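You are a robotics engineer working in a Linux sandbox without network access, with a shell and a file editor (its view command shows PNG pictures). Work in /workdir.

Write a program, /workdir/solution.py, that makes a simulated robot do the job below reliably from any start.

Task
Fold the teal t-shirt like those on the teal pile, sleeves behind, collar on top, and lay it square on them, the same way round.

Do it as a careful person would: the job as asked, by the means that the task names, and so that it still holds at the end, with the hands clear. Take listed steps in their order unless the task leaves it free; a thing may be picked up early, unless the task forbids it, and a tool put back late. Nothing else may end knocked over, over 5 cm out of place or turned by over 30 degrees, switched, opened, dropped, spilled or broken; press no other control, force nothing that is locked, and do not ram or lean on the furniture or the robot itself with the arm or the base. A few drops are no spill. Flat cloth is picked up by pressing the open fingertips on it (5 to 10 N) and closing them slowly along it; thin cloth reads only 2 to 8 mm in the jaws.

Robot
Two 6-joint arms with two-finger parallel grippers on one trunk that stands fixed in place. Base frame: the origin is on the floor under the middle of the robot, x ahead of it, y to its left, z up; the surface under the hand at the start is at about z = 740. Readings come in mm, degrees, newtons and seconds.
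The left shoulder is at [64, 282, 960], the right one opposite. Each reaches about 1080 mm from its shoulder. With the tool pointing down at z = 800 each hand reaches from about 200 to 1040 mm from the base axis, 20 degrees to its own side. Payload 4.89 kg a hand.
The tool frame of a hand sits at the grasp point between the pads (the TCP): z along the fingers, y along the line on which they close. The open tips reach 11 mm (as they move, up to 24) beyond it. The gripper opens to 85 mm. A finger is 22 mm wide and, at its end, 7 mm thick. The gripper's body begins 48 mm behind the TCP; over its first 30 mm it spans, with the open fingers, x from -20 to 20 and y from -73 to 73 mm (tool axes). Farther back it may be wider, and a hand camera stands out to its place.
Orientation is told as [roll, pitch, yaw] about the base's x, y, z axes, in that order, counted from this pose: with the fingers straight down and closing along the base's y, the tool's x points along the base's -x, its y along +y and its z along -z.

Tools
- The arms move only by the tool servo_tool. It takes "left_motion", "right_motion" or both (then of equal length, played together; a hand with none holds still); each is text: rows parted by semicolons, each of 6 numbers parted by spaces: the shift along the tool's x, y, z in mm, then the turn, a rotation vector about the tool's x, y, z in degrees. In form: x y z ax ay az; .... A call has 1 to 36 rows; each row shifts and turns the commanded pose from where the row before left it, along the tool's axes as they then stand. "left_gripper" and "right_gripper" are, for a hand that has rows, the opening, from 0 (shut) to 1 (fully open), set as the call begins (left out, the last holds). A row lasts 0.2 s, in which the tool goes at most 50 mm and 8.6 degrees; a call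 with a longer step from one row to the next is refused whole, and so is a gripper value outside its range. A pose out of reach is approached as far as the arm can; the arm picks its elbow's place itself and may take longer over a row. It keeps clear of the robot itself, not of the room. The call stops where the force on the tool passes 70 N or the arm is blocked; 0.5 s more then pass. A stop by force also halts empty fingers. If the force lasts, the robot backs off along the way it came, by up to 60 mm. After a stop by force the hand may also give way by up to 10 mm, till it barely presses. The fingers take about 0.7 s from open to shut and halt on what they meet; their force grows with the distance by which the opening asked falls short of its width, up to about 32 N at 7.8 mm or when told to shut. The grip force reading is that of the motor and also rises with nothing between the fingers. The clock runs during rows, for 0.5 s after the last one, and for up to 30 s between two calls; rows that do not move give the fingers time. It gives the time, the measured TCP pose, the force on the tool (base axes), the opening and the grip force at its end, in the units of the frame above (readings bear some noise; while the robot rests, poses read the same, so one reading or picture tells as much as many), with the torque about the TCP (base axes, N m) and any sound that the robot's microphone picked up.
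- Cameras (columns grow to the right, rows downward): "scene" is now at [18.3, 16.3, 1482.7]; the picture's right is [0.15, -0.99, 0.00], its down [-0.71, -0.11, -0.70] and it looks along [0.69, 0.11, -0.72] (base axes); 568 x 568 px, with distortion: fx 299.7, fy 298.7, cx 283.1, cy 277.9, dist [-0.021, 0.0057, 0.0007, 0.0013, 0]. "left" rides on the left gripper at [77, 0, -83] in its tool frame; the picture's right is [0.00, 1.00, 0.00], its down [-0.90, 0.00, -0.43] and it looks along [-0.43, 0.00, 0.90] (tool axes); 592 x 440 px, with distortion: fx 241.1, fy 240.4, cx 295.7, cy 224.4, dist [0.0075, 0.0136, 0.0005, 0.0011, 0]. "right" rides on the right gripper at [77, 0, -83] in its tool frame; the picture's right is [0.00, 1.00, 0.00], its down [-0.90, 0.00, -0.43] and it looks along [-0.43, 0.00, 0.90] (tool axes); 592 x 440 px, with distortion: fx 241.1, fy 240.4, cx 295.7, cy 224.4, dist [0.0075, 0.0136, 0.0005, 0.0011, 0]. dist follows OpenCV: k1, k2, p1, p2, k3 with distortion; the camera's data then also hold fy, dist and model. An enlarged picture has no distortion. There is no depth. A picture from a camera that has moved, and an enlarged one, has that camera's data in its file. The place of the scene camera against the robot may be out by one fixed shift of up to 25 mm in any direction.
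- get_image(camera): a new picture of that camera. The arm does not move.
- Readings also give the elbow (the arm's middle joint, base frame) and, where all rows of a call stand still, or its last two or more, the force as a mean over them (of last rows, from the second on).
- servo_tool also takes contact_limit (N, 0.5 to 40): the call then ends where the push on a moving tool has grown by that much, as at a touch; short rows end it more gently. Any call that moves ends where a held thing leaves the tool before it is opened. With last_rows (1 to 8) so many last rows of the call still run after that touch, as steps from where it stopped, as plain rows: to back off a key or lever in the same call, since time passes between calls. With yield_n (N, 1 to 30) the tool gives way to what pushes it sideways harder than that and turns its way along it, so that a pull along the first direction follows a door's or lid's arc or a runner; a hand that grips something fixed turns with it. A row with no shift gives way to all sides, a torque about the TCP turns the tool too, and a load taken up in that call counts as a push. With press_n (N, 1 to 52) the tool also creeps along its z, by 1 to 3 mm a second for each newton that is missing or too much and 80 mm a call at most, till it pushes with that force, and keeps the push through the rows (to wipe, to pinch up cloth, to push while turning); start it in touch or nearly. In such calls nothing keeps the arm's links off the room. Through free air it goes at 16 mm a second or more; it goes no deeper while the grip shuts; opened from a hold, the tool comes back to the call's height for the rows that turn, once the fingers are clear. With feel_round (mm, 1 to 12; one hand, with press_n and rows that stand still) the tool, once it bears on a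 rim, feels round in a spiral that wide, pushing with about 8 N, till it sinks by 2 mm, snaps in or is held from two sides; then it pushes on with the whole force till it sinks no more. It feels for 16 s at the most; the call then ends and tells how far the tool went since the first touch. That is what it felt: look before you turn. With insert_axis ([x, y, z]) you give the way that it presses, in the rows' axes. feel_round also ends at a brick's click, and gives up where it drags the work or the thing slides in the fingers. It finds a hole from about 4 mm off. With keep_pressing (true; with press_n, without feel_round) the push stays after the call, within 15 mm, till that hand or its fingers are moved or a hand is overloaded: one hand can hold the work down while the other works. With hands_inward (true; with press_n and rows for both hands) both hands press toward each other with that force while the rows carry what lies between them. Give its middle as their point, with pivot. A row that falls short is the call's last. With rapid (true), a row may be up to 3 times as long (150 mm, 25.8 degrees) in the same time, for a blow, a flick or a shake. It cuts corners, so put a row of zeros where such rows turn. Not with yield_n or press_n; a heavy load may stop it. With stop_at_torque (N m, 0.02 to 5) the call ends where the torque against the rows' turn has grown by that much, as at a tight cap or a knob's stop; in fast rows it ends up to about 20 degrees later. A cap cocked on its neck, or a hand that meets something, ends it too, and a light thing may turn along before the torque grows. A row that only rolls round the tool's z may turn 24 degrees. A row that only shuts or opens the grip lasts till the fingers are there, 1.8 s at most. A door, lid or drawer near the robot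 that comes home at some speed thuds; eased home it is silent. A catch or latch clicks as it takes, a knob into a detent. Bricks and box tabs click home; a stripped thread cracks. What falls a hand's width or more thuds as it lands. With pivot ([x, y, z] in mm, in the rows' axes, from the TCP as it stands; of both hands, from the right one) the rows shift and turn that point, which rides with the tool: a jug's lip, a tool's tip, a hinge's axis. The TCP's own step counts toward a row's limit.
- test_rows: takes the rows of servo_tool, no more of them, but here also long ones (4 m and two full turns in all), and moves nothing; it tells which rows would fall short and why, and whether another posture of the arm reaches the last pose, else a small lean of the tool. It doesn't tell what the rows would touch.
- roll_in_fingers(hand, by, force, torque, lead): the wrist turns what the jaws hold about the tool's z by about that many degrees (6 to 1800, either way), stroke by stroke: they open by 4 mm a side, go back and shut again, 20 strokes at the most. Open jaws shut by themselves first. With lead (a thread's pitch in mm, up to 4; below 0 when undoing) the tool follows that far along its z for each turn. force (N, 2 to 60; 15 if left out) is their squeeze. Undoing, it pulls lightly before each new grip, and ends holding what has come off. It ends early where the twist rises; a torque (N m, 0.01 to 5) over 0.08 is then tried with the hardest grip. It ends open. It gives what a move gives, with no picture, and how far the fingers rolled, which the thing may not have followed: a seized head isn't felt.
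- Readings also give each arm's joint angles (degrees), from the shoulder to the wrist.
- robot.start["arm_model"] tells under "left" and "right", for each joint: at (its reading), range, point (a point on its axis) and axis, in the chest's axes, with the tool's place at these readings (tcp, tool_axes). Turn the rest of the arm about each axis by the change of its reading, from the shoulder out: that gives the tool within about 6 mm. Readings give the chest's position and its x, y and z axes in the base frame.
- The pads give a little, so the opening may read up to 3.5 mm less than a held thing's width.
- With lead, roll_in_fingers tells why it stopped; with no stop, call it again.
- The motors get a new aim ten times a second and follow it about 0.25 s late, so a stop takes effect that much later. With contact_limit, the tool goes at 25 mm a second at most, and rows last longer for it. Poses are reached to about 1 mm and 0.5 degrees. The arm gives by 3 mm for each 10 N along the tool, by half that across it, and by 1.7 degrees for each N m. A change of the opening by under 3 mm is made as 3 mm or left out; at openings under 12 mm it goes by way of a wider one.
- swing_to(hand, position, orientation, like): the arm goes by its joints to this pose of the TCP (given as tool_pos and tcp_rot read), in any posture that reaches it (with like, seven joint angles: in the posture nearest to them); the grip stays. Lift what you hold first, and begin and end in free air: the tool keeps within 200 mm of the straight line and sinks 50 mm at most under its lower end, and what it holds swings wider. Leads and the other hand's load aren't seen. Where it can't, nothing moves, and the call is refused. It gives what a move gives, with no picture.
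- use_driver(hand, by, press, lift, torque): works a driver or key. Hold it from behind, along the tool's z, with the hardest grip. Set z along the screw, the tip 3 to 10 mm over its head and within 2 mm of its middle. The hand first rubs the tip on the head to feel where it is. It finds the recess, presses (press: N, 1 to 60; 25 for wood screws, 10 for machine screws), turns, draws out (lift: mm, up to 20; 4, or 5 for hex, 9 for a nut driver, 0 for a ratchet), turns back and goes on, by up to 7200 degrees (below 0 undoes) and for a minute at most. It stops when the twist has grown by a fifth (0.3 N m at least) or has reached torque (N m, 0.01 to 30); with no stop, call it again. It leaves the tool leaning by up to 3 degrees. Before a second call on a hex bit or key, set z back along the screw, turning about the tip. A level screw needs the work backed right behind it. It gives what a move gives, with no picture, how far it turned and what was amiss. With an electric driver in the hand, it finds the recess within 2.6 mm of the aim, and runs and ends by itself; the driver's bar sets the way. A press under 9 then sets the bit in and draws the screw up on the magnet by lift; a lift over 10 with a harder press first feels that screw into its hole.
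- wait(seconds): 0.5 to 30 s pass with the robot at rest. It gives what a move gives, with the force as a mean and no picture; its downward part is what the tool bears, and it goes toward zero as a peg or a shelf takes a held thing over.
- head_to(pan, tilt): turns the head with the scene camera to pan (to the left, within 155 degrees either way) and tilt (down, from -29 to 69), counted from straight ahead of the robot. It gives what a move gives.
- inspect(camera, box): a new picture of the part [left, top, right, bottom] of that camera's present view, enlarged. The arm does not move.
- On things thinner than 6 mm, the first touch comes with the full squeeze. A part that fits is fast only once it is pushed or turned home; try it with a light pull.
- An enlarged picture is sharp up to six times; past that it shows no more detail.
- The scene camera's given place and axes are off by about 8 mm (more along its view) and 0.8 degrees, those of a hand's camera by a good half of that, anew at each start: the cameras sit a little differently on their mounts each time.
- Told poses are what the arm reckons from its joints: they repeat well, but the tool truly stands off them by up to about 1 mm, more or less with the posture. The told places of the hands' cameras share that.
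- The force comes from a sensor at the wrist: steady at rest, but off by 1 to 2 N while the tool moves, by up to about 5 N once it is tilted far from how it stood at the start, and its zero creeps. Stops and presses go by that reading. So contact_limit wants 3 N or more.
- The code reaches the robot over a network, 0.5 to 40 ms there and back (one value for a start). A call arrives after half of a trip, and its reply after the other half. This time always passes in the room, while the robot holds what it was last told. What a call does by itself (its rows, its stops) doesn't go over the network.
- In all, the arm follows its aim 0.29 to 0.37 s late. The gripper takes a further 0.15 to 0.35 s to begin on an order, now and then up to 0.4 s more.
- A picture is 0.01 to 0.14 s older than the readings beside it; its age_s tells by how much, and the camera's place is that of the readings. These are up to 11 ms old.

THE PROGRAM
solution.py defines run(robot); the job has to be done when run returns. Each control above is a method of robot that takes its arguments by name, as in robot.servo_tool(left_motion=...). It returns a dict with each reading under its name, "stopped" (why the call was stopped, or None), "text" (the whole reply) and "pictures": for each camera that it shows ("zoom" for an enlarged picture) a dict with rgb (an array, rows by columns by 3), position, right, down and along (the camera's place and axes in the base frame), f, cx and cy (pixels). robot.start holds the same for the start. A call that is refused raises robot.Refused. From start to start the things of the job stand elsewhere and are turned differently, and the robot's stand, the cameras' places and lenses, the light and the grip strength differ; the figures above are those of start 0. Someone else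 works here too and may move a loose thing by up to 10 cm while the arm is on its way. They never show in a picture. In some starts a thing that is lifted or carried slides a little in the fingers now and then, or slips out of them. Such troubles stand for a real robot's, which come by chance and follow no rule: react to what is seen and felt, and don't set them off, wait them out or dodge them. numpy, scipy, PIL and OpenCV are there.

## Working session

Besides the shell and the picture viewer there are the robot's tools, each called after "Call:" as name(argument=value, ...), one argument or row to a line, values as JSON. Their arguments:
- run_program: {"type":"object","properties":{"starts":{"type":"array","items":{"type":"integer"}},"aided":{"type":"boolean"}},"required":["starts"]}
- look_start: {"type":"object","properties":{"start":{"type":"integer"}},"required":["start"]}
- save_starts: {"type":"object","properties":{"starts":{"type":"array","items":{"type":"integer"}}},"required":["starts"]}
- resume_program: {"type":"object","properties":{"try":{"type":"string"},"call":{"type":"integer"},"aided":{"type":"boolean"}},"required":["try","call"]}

Start 0 reads:
clock: 0.0
left_tool_pos: [599.4, 300.6, 1055.1]
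left_tcp_rot: [0.0, 0.0, 0.0]
left_contact_force: [0.0, 0.0, 0.0]
left_wrist_torque: [0.0, 0.0, 0.0]
left_gripper_width: 85.1
left_finger_force: 0.1
left_joint angles: [-1.6, 7.2, 0.0, 95.3, 102.5, 90.0, -1.6]
left_elbow: [112.9, 414.1, 1382.0]
right_tool_pos: [655.0, -304.0, 1072.5]
right_tcp_rot: [0.0, 0.0, 0.0]
right_contact_force: [0.0, 0.0, 0.0]
right_wrist_torque: [0.0, 0.0, 0.0]
right_gripper_width: 85.1
right_finger_force: 0.0
right_joint angles: [-1.7, 14.1, 0.0, 84.4, 98.5, 90.0, -1.7]
right_elbow: [163.9, -416.2, 1372.0]
chest position: [0.0, -0.2, 959.9]
chest axes: [[1.0, -0.0004, 0.0], [0.0004, 1.0, 0.0], [0.0, 0.0, 1.0]]
head pan, tilt: [8.9, 45.7]
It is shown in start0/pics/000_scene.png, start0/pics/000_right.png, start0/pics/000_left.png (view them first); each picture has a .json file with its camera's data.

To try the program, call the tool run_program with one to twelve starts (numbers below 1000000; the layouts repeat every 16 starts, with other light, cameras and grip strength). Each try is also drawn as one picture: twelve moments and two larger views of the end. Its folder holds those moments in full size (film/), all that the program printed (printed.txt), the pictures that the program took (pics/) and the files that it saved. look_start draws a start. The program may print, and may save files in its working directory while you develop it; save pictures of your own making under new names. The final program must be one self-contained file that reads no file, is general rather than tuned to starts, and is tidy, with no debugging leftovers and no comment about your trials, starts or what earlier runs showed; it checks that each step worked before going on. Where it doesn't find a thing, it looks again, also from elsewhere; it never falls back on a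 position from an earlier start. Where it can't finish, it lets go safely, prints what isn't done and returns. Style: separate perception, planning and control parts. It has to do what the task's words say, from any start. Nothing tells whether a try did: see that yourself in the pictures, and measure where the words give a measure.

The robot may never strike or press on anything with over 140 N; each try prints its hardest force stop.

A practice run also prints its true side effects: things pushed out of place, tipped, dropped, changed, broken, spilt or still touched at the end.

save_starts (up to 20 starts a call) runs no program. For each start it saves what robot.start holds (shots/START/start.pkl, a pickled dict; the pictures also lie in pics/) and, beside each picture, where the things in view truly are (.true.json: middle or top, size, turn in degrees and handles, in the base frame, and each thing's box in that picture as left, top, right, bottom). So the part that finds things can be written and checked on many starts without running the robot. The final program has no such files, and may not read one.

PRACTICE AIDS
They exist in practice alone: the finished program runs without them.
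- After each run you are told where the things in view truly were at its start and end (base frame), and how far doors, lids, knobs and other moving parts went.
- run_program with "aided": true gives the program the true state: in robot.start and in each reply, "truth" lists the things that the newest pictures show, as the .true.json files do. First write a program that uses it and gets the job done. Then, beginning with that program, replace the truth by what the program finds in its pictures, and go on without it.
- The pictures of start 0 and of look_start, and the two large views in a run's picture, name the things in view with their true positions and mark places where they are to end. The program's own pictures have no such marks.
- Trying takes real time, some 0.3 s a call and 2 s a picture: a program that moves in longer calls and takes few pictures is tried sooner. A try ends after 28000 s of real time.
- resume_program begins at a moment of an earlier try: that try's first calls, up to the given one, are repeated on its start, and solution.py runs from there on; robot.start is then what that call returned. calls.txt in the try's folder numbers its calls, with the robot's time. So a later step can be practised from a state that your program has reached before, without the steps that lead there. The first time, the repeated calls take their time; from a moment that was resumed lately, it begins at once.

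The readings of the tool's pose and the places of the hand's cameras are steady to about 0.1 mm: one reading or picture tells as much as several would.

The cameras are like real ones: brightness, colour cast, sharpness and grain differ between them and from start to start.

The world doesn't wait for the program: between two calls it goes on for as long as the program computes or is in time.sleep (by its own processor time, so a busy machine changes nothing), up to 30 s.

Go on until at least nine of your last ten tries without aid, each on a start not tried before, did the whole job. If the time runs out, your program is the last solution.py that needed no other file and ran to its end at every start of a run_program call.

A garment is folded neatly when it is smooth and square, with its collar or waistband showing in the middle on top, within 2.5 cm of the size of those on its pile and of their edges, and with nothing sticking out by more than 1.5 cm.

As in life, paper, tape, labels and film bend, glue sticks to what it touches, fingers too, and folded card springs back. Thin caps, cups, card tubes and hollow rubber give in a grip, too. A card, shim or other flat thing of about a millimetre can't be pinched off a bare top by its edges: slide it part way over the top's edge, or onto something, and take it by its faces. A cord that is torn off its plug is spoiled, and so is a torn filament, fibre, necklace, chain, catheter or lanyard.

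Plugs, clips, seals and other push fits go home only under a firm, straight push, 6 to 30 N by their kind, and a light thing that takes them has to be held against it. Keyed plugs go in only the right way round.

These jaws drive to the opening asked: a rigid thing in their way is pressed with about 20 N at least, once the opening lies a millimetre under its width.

```bash
cd /workdir; ls -laR . | head -50; cat start0/pics/*.json; nproc; free -g; python3 -c "import numpy, scipy, cv2, PIL; print(numpy.__version__, scipy.__version__, cv2.__version__, PIL.__version__)"; pip list 2>/dev/null
```

```text
.:
total 16
drwxr-xr-x  4 agent agent 4096 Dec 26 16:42 .
drwxr-xr-x 22 root  root  4096 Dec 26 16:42 ..
drwxr-xr-x  2 agent agent 4096 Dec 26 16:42 pics
drwxr-xr-x  3 agent agent 4096 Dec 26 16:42 start0

./pics:
total 8
drwxr-xr-x 2 agent agent 4096 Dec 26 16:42 .
drwxr-xr-x 4 agent agent 4096 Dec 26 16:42 ..

./start0:
total 12
drwxr-xr-x 3 agent agent 4096 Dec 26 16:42 .
drwxr-xr-x 4 agent agent 4096 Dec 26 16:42 ..
drwxr-xr-x 2 agent agent 4096 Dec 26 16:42 pics

./start0/pics:
total 972
drwxr-xr-x 2 agent agent   4096 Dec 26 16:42 .
drwxr-xr-x 3 agent agent   4096 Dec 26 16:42 ..
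-rw-r--r-- 1 agent agent    272 Jan  1  1970 000_left.json
-rw-r--r-- 1 agent agent 313679 Jan  1  1970 000_left.png
-rw-r--r-- 1 agent agent    273 Jan  1  1970 000_right.json
-rw-r--r-- 1 agent agent 299856 Jan  1  1970 000_right.png
-rw-r--r-- 1 agent agent    270 Jan  1  1970 000_scene.json
-rw-r--r-- 1 agent agent 353323 Jan  1  1970 000_scene.png
{"position": [523.0, 300.9, 1137.2], "right": [0.0011, 1.0, -0.0004], "down": [0.9015, -0.0009, 0.4326], "along": [0.4326, -0.0009, -0.9015], "f": 241.1, "cx": 295.7, "cy": 224.4, "fy": 240.4, "dist": [0.0075, 0.0136, 0.0005, 0.0011, 0], "model": "radial", "age_s": 0.105}{"position": [577.9, -303.1, 1155.4], "right": [0.0009, 1.0, -0.0006], "down": [0.9017, -0.0006, 0.4325], "along": [0.4325, -0.0009, -0.9017], "f": 241.1, "cx": 295.7, "cy": 224.4, "fy": 240.4, "dist": [0.0075, 0.0136, 0.0005, 0.0011, 0], "model": "radial", "age_s": 0.103}{"position": [18.3, 16.3, 1482.7], "right": [0.1539, -0.9881, 0.0], "down": [-0.7069, -0.1101, -0.6986], "along": [0.6903, 0.1075, -0.7155], "f": 299.7, "cx": 283.1, "cy": 277.9, "fy": 298.7, "dist": [-0.021, 0.0057, 0.0007, 0.0013, 0], "model": "radial", "age_s": 0.13}2
               total        used        free      shared  buff/cache   available
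Mem:               3           0           3           0           0           3
Swap:              0           0           0
2.3.5 1.16.1 4.12.0 12.3.0
```

View /workdir/start0/pics/000_scene.png

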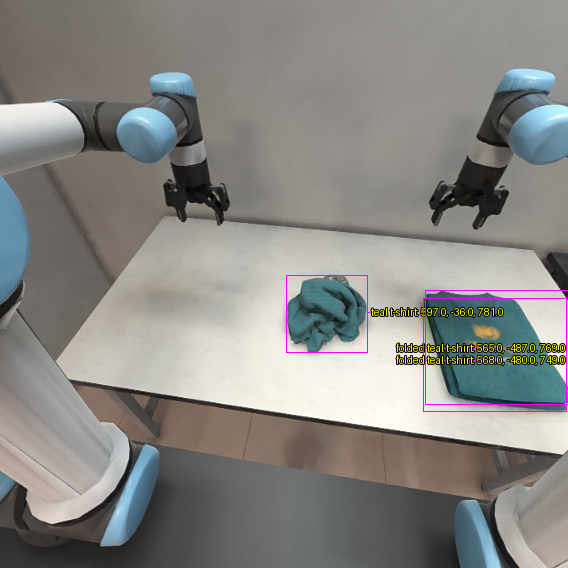

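View /workdir/start0/pics/000_right.png

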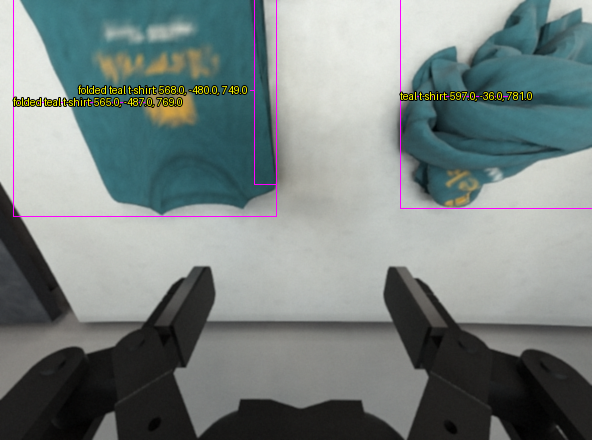

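View /workdir/start0/pics/000_left.png

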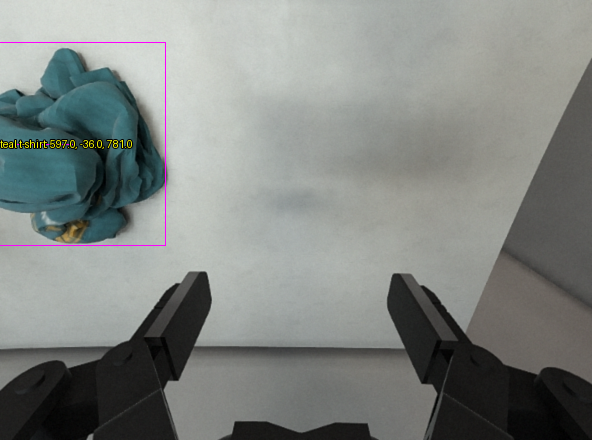

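Call:
save_starts(
  starts=[0,1,2,3,4,5,6,7,8,9,10,11,12,13,14,15],
)

```text
shots/0: start.pkl, pics/000_scene.true.json, pics/000_right.true.json, pics/000_left.true.json
shots/1: start.pkl, pics/000_scene.true.json, pics/000_right.true.json, pics/000_left.true.json
shots/2: start.pkl, pics/000_scene.true.json, pics/000_right.true.json, pics/000_left.true.json
shots/3: start.pkl, pics/000_scene.true.json, pics/000_right.true.json, pics/000_left.true.json
shots/4: start.pkl, pics/000_scene.true.json, pics/000_right.true.json, pics/000_left.true.json
shots/5: start.pkl, pics/000_scene.true.json, pics/000_right.true.json, pics/000_left.true.json
shots/6: start.pkl, pics/000_scene.true.json, pics/000_right.true.json, pics/000_left.true.json
shots/7: start.pkl, pics/000_scene.true.json, pics/000_right.true.json, pics/000_left.true.json
shots/8: start.pkl, pics/000_scene.true.json, pics/000_right.true.json, pics/000_left.true.json
shots/9: start.pkl, pics/000_scene.true.json, pics/000_right.true.json, pics/000_left.true.json
shots/10: start.pkl, pics/000_scene.true.json, pics/000_right.true.json, pics/000_left.true.json
shots/11: start.pkl, pics/000_scene.true.json, pics/000_right.true.json, pics/000_left.true.json
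shots/12: start.pkl, pics/000_scene.true.json, pics/000_right.true.json, pics/000_left.true.json
shots/13: start.pkl, pics/000_scene.true.json, pics/000_right.true.json, pics/000_left.true.json
shots/14: start.pkl, pics/000_scene.true.json, pics/000_right.true.json, pics/000_left.true.json
shots/15: start.pkl, pics/000_scene.true.json, pics/000_right.true.json, pics/000_left.true.json
```

```bash
cd /workdir; ls -R shots/0; cat shots/0/pics/000_scene.true.json; echo; python3 -c "
import pickle
d=pickle.load(open('shots/0/start.pkl','rb'))
for k,v in d.items():
    if k=='pictures':
        for c,p in v.items(): print(c,{a:(b if a!='rgb' else b.shape) for a,b in p.items()})
    else: print(k,':',v)
"
python3 - <<'E'
from PIL import Image
import json
for g in range(2):
    W=Image.new('RGB',(568*3,568*3))
    for i in range(9):
        s=g*9+i
        if s>15: break
        W.paste(Image.open(f'/workdir/shots/{s}/pics/000_scene.png'),((i%3)*568,(i//3)*568))
    W.save(f'/tmp/m{g}.png')
for s in range(16):
    print(s, open(f'/workdir/shots/{s}/pics/000_scene.true.json').read().replace('\n','').replace('  ',''))
E
```

```text
shots/0:
pics
start.pkl

shots/0/pics:
000_left.json
000_left.png
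000_left.true.json
000_right.json
000_right.png
000_right.true.json
000_scene.json
000_scene.png
000_scene.true.json
{"time_s": 0.0, "things": [{"name": "teal t-shirt", "centre": [597.0, -36.0, 781.0], "corners": [[584.0, -149.0, 769.0], [738.0, -37.0, 742.0], [600.0, 84.0, 747.0], [456.0, 4.0, 753.0]], "top_z": 881.0, "own_corners": [[460.0, 6.0, 742.0], [596.0, -17.0, 741.0], [512.0, -114.0, 743.0], [526.0, 42.0, 741.0]], "lies_open": 0.13, "neck": [737.0, -44.0, 749.0], "box": [286, 275, 367, 352]}, {"name": "folded teal t-shirt", "centre": [565.0, -487.0, 769.0], "size": [286.0, 372.0, 20.0], "yaw": -86.0, "tilt": 0, "foot_top_z": [760.0, 779.0], "box": [425, 290, 575, 404]}, {"name": "folded teal t-shirt", "centre": [568.0, -480.0, 749.0], "size": [286.0, 372.0, 20.0], "yaw": -89.0, "tilt": 0, "foot_top_z": [736.0, 762.0], "box": [423, 298, 566, 411]}]}
stopped : None
text : clock: 0.0
left_tool_pos: [599.4, 300.6, 1055.1]
left_tcp_rot: [0.0, 0.0, 0.0]
left_contact_force: [0.0, 0.0, 0.0]
left_wrist_torque: [0.0, 0.0, 0.0]
left_gripper_width: 85.1
left_finger_force: 0.1
left_joint angles: [-1.6, 7.2, 0.0, 95.3, 102.5, 90.0, -1.6]
left_elbow: [112.9, 414.1, 1382.0]
right_tool_pos: [655.0, -304.0, 1072.5]
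right_tcp_rot: [0.0, 0.0, 0.0]
right_contact_force: [0.0, 0.0, 0.0]
right_wrist_torque: [0.0, 0.0, 0.0]
right_gripper_width: 85.1
right_finger_force: 0.0
right_joint angles: [-1.7, 14.1, 0.0, 84.4, 98.5, 90.0, -1.7]
right_elbow: [163.9, -416.2, 1372.0]
chest position: [0.0, -0.2, 959.9]
chest axes: [[1.0, -0.0004, 0.0], [0.0004, 1.0, 0.0], [0.0, 0.0, 1.0]]
head pan, tilt: [8.9, 45.7]
clock : 0.0
left_tool_pos : [599.4, 300.6, 1055.1]
left_tcp_rot : [0.0, 0.0, 0.0]
left_contact_force : [0.0, 0.0, 0.0]
left_wrist_torque : [0.0, 0.0, 0.0]
left_gripper_width : 85.1
left_finger_force : 0.1
left_joint angles : [-1.6, 7.2, 0.0, 95.3, 102.5, 90.0, -1.6]
left_elbow : [112.9, 414.1, 1382.0]
right_tool_pos : [655.0, -304.0, 1072.5]
right_tcp_rot : [0.0, 0.0, 0.0]
right_contact_force : [0.0, 0.0, 0.0]
right_wrist_torque : [0.0, 0.0, 0.0]
right_gripper_width : 85.1
right_finger_force : 0.0
right_joint angles : [-1.7, 14.1, 0.0, 84.4, 98.5, 90.0, -1.7]
right_elbow : [163.9, -416.2, 1372.0]
chest position : [0.0, -0.2, 959.9]
chest axes : [[1.0, -0.0004, 0.0], [0.0004, 1.0, 0.0], [0.0, 0.0, 1.0]]
head pan, tilt : [8.9, 45.7]
scene {'position': array([  18.3,   16.3, 1482.7]), 'right': array([ 0.1539, -0.9881,  0.    ]), 'down': array([-0.7069, -0.1101, -0.6986]), 'along': array([ 0.6903,  0.1075, -0.7155]), 'f': 299.7, 'cx': 283.1, 'cy': 277.9, 'fy': 298.7, 'dist': array([-0.021 ,  0.0057,  0.0007,  0.0013,  0.    ]), 'model': 'radial', 'age_s': 0.13, 'rgb': (568, 568, 3)}
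right {'position': array([ 577.9, -303.1, 1155.4]), 'right': array([ 9.e-04,  1.e+00, -6.e-04]), 'down': array([ 9.017e-01, -6.000e-04,  4.325e-01]), 'along': array([ 4.325e-01, -9.000e-04, -9.017e-01]), 'f': 241.1, 'cx': 295.7, 'cy': 224.4, 'fy': 240.4, 'dist': array([0.0075, 0.0136, 0.0005, 0.0011, 0.    ]), 'model': 'radial', 'age_s': 0.103, 'rgb': (440, 592, 3)}
left {'position': array([ 523. ,  300.9, 1137.2]), 'right': array([ 1.1e-03,  1.0e+00, -4.0e-04]), 'down': array([ 9.015e-01, -9.000e-04,  4.326e-01]), 'along': array([ 4.326e-01, -9.000e-04, -9.015e-01]), 'f': 241.1, 'cx': 295.7, 'cy': 224.4, 'fy': 240.4, 'dist': array([0.0075, 0.0136, 0.0005, 0.0011, 0.    ]), 'model': 'radial', 'age_s': 0.105, 'rgb': (440, 592, 3)}
arm_model : {'left': {'at': [-1.58, 7.16, 0.0, 95.31, 102.48, 89.99, -1.61], 'range': [[-170.0, 170.0], [-95.0, 112.0], [0.0, 0.0], [2.0, 164.0], [-66.0, 273.0], [-170.0, 170.0], [-175.0, 175.0]], 'point': [[60.0, 420.0, 0.0], [63.8, 282.1, 0.0], [63.8, 282.1, 0.0], [113.2, 414.5, 421.7], [495.8, 425.0, 337.0], [499.3, 298.1, 337.0], [599.2, 300.8, 237.0]], 'axis': [[0.0, 0.0, -1.0], [-0.0276, 0.9996, 0.0], [0.0, 0.0, 0.0], [-0.0276, 0.9996, 0.0], [0.0276, -0.9996, 0.0], [0.9996, 0.0276, 0.0001], [-0.0001, 0.0001, 1.0]], 'slides': [False, False, False, False, False, False, False], 'tcp': [599.3, 300.8, 95.0], 'tool_axes': [[-1.0, 0.0004, -0.0001], [0.0004, 1.0, -0.0001], [0.0001, -0.0001, -1.0]]}, 'right': {'at': [-1.71, 14.12, 0.0, 84.36, 98.47, 90.03, -1.73], 'range': [[-170.0, 170.0], [-95.0, 112.0], [0.0, 0.0], [2.0, 164.0], [-66.0, 273.0], [-170.0, 170.0], [-175.0, 175.0]], 'point': [[60.0, -420.0, 0.0], [64.1, -282.1, 0.0], [64.1, -282.1, 0.0], [163.8, -416.1, 412.2], [551.4, -427.7, 354.4], [555.2, -300.7, 354.4], [655.1, -303.8, 254.3]],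 'axis': [[0.0, 0.0, 1.0], [0.0299, 0.9996, 0.0], [0.0, 0.0, 0.0], [0.0299, 0.9996, 0.0], [-0.0299, -0.9996, 0.0], [-0.9996, 0.0299, 0.0002], [-0.0002, -0.0005, -1.0]], 'slides': [False, False, False, False, False, False, False], 'tcp': [655.1, -303.9, 112.3], 'tool_axes': [[-1.0, -0.0003, 0.0002], [-0.0003, 1.0, -0.0005], [-0.0002, -0.0005, -1.0]]}}
0 {"time_s": 0.0, "things": [{"name": "teal t-shirt", "centre": [597.0, -36.0, 781.0], "corners": [[584.0, -149.0, 769.0], [738.0, -37.0, 742.0], [600.0, 84.0, 747.0], [456.0, 4.0, 753.0]], "top_z": 881.0, "own_corners": [[460.0, 6.0, 742.0], [596.0, -17.0, 741.0], [512.0, -114.0, 743.0], [526.0, 42.0, 741.0]], "lies_open": 0.13, "neck": [737.0, -44.0, 749.0], "box": [286, 275, 367, 352]}, {"name": "folded teal t-shirt", "centre": [565.0, -487.0, 769.0], "size": [286.0, 372.0, 20.0], "yaw": -86.0, "tilt": 0, "foot_top_z": [760.0, 779.0], "box": [425, 290, 575, 404]}, {"name": "folded teal t-shirt", "centre": [568.0, -480.0, 749.0], "size": [286.0, 372.0, 20.0], "yaw": -89.0, "tilt": 0, "foot_top_z": [736.0, 762.0], "box": [423, 298, 566, 411]}]}
1 {"time_s": 0.0, "things": [{"name": "teal t-shirt", "centre": [447.0, 52.0, 781.0], "corners": [[452.0, -62.0, 769.0], [587.0, 73.0, 742.0], [433.0, 171.0, 747.0], [302.0, 71.0, 753.0]], "top_z": 881.0, "own_corners": [[306.0, 73.0, 742.0], [444.0, 70.0, 741.0], [375.0, -38.0, 743.0], [366.0, 119.0, 741.0]], "lies_open": 0.13, "neck": [587.0, 66.0, 749.0], "box": [267, 239, 339, 314]}, {"name": "folded teal t-shirt", "centre": [575.0, -436.0, 769.0], "size": [286.0, 372.0, 20.0], "yaw": -100.0, "tilt": 0, "foot_top_z": [760.0, 779.0], "box": [405, 228, 502, 330]}, {"name": "folded teal t-shirt", "centre": [579.0, -433.0, 749.0], "size": [286.0, 372.0, 20.0], "yaw": -102.0, "tilt":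 0, "foot_top_z": [736.0, 762.0], "box": [399, 231, 492, 334]}]}
2 {"time_s": 0.0, "things": [{"name": "teal t-shirt", "centre": [765.0, -89.0, 781.0], "corners": [[729.0, -197.0, 769.0], [903.0, -118.0, 742.0], [793.0, 28.0, 747.0], [636.0, -20.0, 753.0]], "top_z": 881.0, "own_corners": [[640.0, -19.0, 742.0], [769.0, -70.0, 741.0], [666.0, -148.0, 743.0], [712.0, 2.0, 741.0]], "lies_open": 0.13, "neck": [901.0, -125.0, 749.0], "box": [253, 284, 312, 338]}]}
3 {"time_s": 0.0, "things": [{"name": "teal t-shirt", "centre": [625.0, -256.0, 781.0], "corners": [[608.0, -368.0, 769.0], [767.0, -263.0, 742.0], [635.0, -136.0, 747.0], [487.0, -209.0, 753.0]], "top_z": 881.0, "own_corners": [[491.0, -208.0, 742.0], [626.0, -237.0, 741.0], [537.0, -330.0, 743.0], [559.0, -175.0, 741.0]], "lies_open": 0.13, "neck": [765.0, -270.0, 749.0], "box": [254, 254, 312, 314]}, {"name": "folded teal t-shirt", "centre": [710.0, -571.0, 769.0], "size": [286.0, 372.0, 20.0], "yaw": -91.0, "tilt": 0, "foot_top_z": [760.0, 779.0], "box": [302, 228, 390, 285]}, {"name": "folded teal t-shirt", "centre": [715.0, -569.0, 749.0], "size": [286.0, 372.0, 20.0], "yaw": -94.0, "tilt": 0, "foot_top_z": [736.0, 762.0], "box": [302, 241, 388, 289]}]}
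4 {"time_s": 0.0, "things": [{"name": "teal t-shirt", "centre": [707.0, -156.0, 781.0], "corners": [[649.0, -254.0, 769.0], [836.0, -214.0, 742.0], [759.0, -48.0, 747.0], [595.0, -62.0, 753.0]], "top_z": 881.0, "own_corners": [[599.0, -61.0, 742.0], [715.0, -139.0, 741.0], [597.0, -192.0, 743.0], [675.0, -56.0, 741.0]], "lies_open": 0.13, "neck": [832.0, -220.0, 749.0], "box": [271, 270, 328, 320]}, {"name": "folded teal t-shirt", "centre": [714.0, -523.0, 769.0], "size": [286.0, 372.0, 20.0], "yaw": -110.0, "tilt": 0, "foot_top_z": [760.0, 779.0], "box": [351, 262, 423, 324]}, {"name": "folded teal t-shirt", "centre": [717.0, -511.0, 749.0], "size": [286.0, 372.0, 20.0], "yaw": -112.0, "tilt": 0, "foot_top_z": [736.0, 762.0], "box": [347, 266, 419, 329]}]}
5 {"time_s": 0.0, "things": [{"name": "teal t-shirt", "centre": [731.0, -188.0, 781.0], "corners": [[765.0, -297.0, 769.0], [861.0, -132.0, 742.0], [687.0, -76.0, 748.0], [586.0, -206.0, 753.0]], "top_z": 881.0, "own_corners": [[589.0, -203.0, 742.0], [724.0, -171.0, 741.0], [684.0, -293.0, 743.0], [636.0, -144.0, 741.0]], "lies_open": 0.13, "neck": [863.0, -139.0, 749.0], "box": [197, 239, 265, 308]}]}
6 {"time_s": 0.0, "things": [{"name": "teal t-shirt", "centre": [713.0, -66.0, 781.0], "corners": [[671.0, -172.0, 769.0], [849.0, -103.0, 742.0], [748.0, 49.0, 747.0], [588.0, 9.0, 753.0]], "top_z": 881.0, "own_corners": [[592.0, 10.0, 742.0], [717.0, -48.0, 741.0], [610.0, -119.0, 743.0], [665.0, 28.0, 741.0]], "lies_open": 0.13, "neck": [846.0, -110.0, 749.0], "box": [265, 253, 339, 318]}, {"name": "folded teal t-shirt", "centre": [684.0, -452.0, 769.0], "size": [286.0, 372.0, 20.0], "yaw": -69.0, "tilt": 0, "foot_top_z": [760.0, 779.0], "box": [363, 254, 497, 345]}, {"name": "folded teal t-shirt", "centre": [683.0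, -452.0, 749.0], "size": [286.0, 372.0, 20.0], "yaw": -72.0, "tilt": 0, "foot_top_z": [736.0, 762.0], "box": [362, 274, 493, 350]}]}
7 {"time_s": 0.0, "things": [{"name": "teal t-shirt", "centre": [690.0, 13.0, 781.0], "corners": [[687.0, -101.0, 769.0], [831.0, 25.0, 742.0], [696.0, 133.0, 751.0], [547.0, 41.0, 753.0]], "top_z": 881.0, "own_corners": [[550.0, 43.0, 742.0], [688.0, 31.0, 741.0], [612.0, -72.0, 743.0], [613.0, 84.0, 741.0]], "lies_open": 0.13, "neck": [830.0, 18.0, 749.0], "box": [229, 274, 291, 337]}, {"name": "folded teal t-shirt", "centre": [721.0, -487.0, 769.0], "size": [286.0, 372.0, 20.0], "yaw": -92.0, "tilt": 0, "foot_top_z": [760.0, 779.0], "box": [344, 260, 441, 325]}, {"name": "folded teal t-shirt", "centre": [726.0, -486.0, 749.0], "size": [286.0, 372.0, 20.0], "yaw": -94.0, "tilt": 0, "foot_top_z": [736.0, 762.0], "box": [344, 269, 437, 330]}]}
8 {"time_s": 0.0, "things": [{"name": "teal t-shirt", "centre": [669.0, 1.0, 781.0], "corners": [[670.0, -113.0, 769.0], [809.0, 17.0, 742.0], [672.0, 121.0, 751.0], [525.0, 24.0, 753.0]], "top_z": 881.0, "own_corners": [[528.0, 26.0, 742.0], [667.0, 19.0, 741.0], [594.0, -87.0, 743.0], [590.0, 70.0, 741.0]], "lies_open": 0.13, "neck": [809.0, 10.0, 749.0], "box": [252, 233, 319, 299]}, {"name": "folded teal t-shirt", "centre": [712.0, -553.0, 769.0], "size": [286.0, 372.0, 20.0], "yaw": -85.0, "tilt": 0, "foot_top_z": [760.0, 779.0], "box": [391, 225, 504, 298]}, {"name": "folded teal t-shirt", "centre": [716.0, -545.0, 749.0], "size": [286.0, 372.0, 20.0], "yaw": -88.0, "tilt": 0, "foot_top_z": [736.0, 762.0], "box": [390, 235, 498, 302]}]}
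9 {"time_s": 0.0, "things": [{"name": "teal t-shirt", "centre": [440.0, 232.0, 781.0], "corners": [[466.0, 121.0, 771.0], [570.0, 287.0, 742.0], [409.0, 348.0, 751.0], [295.0, 214.0, 753.0]], "top_z": 881.0, "own_corners": [[298.0, 217.0, 742.0], [433.0, 249.0, 741.0], [393.0, 127.0, 743.0], [345.0, 276.0, 741.0]], "lies_open": 0.13, "neck": [572.0, 280.0, 749.0], "box": [252, 228, 330, 308]}, {"name": "folded teal t-shirt", "centre": [480.0, -151.0, 769.0], "size": [286.0, 372.0, 20.0], "yaw": -84.0, "tilt": 0, "foot_top_z": [760.0, 779.0], "box": [363, 250, 477, 382]}, {"name": "folded teal t-shirt", "centre": [483.0, -141.0, 749.0], "size": [286.0, 372.0, 20.0], "yaw": -86.0, "tilt": 0, "foot_top_z": [736.0, 762.0], "box": [356, 255, 467, 387]}]}
10 {"time_s": 0.0, "things": [{"name": "teal t-shirt", "centre": [509.0, 290.0, 781.0], "corners": [[509.0, 176.0, 769.0], [650.0, 304.0, 742.0], [500.0, 409.0, 748.0], [365.0, 315.0, 753.0]], "top_z": 881.0, "own_corners": [[369.0, 317.0, 742.0], [507.0, 309.0, 741.0], [433.0, 203.0, 743.0], [431.0, 360.0, 741.0]], "lies_open": 0.13, "neck": [650.0, 297.0, 749.0], "box": [255, 244, 333, 311]}, {"name": "folded teal t-shirt", "centre": [428.0, -34.0, 769.0], "size": [286.0, 372.0, 20.0], "yaw": -97.0, "tilt": 0, "foot_top_z": [760.0, 779.0], "box": [313, 285, 460, 439]}, {"name": "folded teal t-shirt", "centre": [432.0, -34.0, 749.0], "size": [286.0, 372.0, 20.0], "yaw": -100.0, "tilt": 0, "foot_top_z": [736.0, 762.0], "box": [308, 306, 408, 440]}]}
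11 {"time_s": 0.0, "things": [{"name": "teal t-shirt", "centre": [700.0, -1.0, 781.0], "corners": [[697.0, -115.0, 769.0], [841.0, 11.0, 742.0], [706.0, 119.0, 751.0], [557.0, 27.0, 753.0]], "top_z": 881.0, "own_corners": [[560.0, 29.0, 742.0], [698.0, 18.0, 741.0], [622.0, -86.0, 743.0], [623.0, 71.0, 741.0]], "lies_open": 0.13, "neck": [841.0, 4.0, 749.0], "box": [284, 239, 344, 295]}, {"name": "folded teal t-shirt", "centre": [653.0, -544.0, 769.0], "size": [286.0, 372.0, 20.0], "yaw": -78.0, "tilt": 0, "foot_top_z": [760.0, 779.0], "box": [412, 255, 534, 335]}, {"name": "folded teal t-shirt", "centre": [654.0, -534.0, 749.0], "size": [286.0, 372.0, 20.0], "yaw": -81.0, "tilt": 0, "foot_top_z": [736.0, 762.0], "box": [410, 265, 528, 339]}]}
12 {"time_s": 0.0, "things": [{"name": "teal t-shirt", "centre": [610.0, -29.0, 781.0], "corners": [[597.0, -142.0, 769.0], [751.0, -29.0, 742.0], [613.0, 91.0, 747.0], [469.0, 11.0, 753.0]], "top_z": 881.0, "own_corners": [[473.0, 13.0, 742.0], [609.0, -10.0, 741.0], [525.0, -107.0, 743.0], [539.0, 49.0, 741.0]], "lies_open": 0.13, "neck": [750.0, -36.0, 749.0], "box": [254, 306, 312, 368]}, {"name": "folded teal t-shirt", "centre": [576.0, -541.0, 769.0], "size": [286.0, 372.0, 20.0], "yaw": -106.0, "tilt": 0, "foot_top_z": [760.0, 779.0], "box": [374, 302, 470, 384]}, {"name": "folded teal t-shirt", "centre": [580.0, -532.0, 749.0], "size": [286.0, 372.0, 20.0], "yaw": -108.0, "tilt": 0, "foot_top_z": [736.0, 762.0], "box": [373, 306, 464, 389]}]}
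13 {"time_s": 0.0, "things": [{"name": "teal t-shirt", "centre": [773.0, -189.0, 781.0], "corners": [[775.0, -303.0, 769.0], [913.0, -172.0, 742.0], [775.0, -69.0, 751.0], [629.0, -166.0, 752.0]], "top_z": 881.0, "own_corners": [[632.0, -164.0, 742.0], [771.0, -170.0, 741.0], [698.0, -277.0, 743.0], [694.0, -120.0, 741.0]], "lies_open": 0.13, "neck": [913.0, -179.0, 749.0], "box": [279, 273, 334, 327]}, {"name": "folded teal t-shirt", "centre": [689.0, -567.0, 769.0], "size": [286.0, 372.0, 20.0], "yaw": -91.0, "tilt": 0, "foot_top_z": [760.0, 779.0], "box": [358, 278, 458, 341]}, {"name": "folded teal t-shirt", "centre": [694.0, -565.0, 749.0], "size": [286.0, 372.0, 20.0], "yaw": -93.0, "tilt": 0, "foot_top_z": [736.0, 762.0], "box": [357, 286, 454, 346]}]}
14 {"time_s": 0.0, "things": [{"name": "teal t-shirt", "centre": [541.0, 169.0, 781.0], "corners": [[508.0, 60.0, 769.0], [680.0, 142.0, 742.0], [580.0, 283.0, 751.0], [411.0, 235.0, 753.0]], "top_z": 881.0, "own_corners": [[415.0, 236.0, 742.0], [544.0, 187.0, 741.0], [443.0, 108.0, 743.0], [486.0, 259.0, 741.0]], "lies_open": 0.13, "neck": [678.0, 136.0, 749.0], "box": [224, 295, 309, 371]}, {"name": "folded teal t-shirt", "centre": [470.0, -336.0, 769.0], "size": [286.0, 372.0, 20.0], "yaw": -84.0, "tilt": 0, "foot_top_z": [760.0, 779.0], "box": [394, 330, 555, 478]}, {"name": "folded teal t-shirt", "centre": [473.0, -326.0, 749.0], "size": [286.0, 372.0, 20.0], "yaw": -86.0, "tilt": 0, "foot_top_z": [736.0, 762.0], "box": [392, 339, 545, 487]}]}
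15 {"time_s": 0.0, "things": [{"name": "teal t-shirt", "centre": [618.0, 24.0, 781.0], "corners": [[600.0, -89.0, 769.0], [759.0, 16.0, 742.0], [629.0, 143.0, 747.0], [481.0, 72.0, 753.0]], "top_z": 881.0, "own_corners": [[484.0, 74.0, 742.0], [619.0, 43.0, 741.0], [529.0, -49.0, 743.0], [552.0, 106.0, 741.0]], "lies_open": 0.13, "neck": [758.0, 9.0, 749.0], "box": [214, 268, 287, 342]}, {"name": "folded teal t-shirt", "centre": [617.0, -415.0, 769.0], "size": [286.0, 372.0, 20.0], "yaw": -69.0, "tilt": 0, "foot_top_z": [760.0, 779.0], "box": [326, 251, 455, 345]}, {"name": "folded teal t-shirt", "centre": [616.0, -414.0, 749.0], "size": [286.0, 372.0, 20.0], "yaw": -72.0, "tilt": 0, "foot_top_z": [736.0, 762.0], "box": [326, 277, 453, 351]}]}
```

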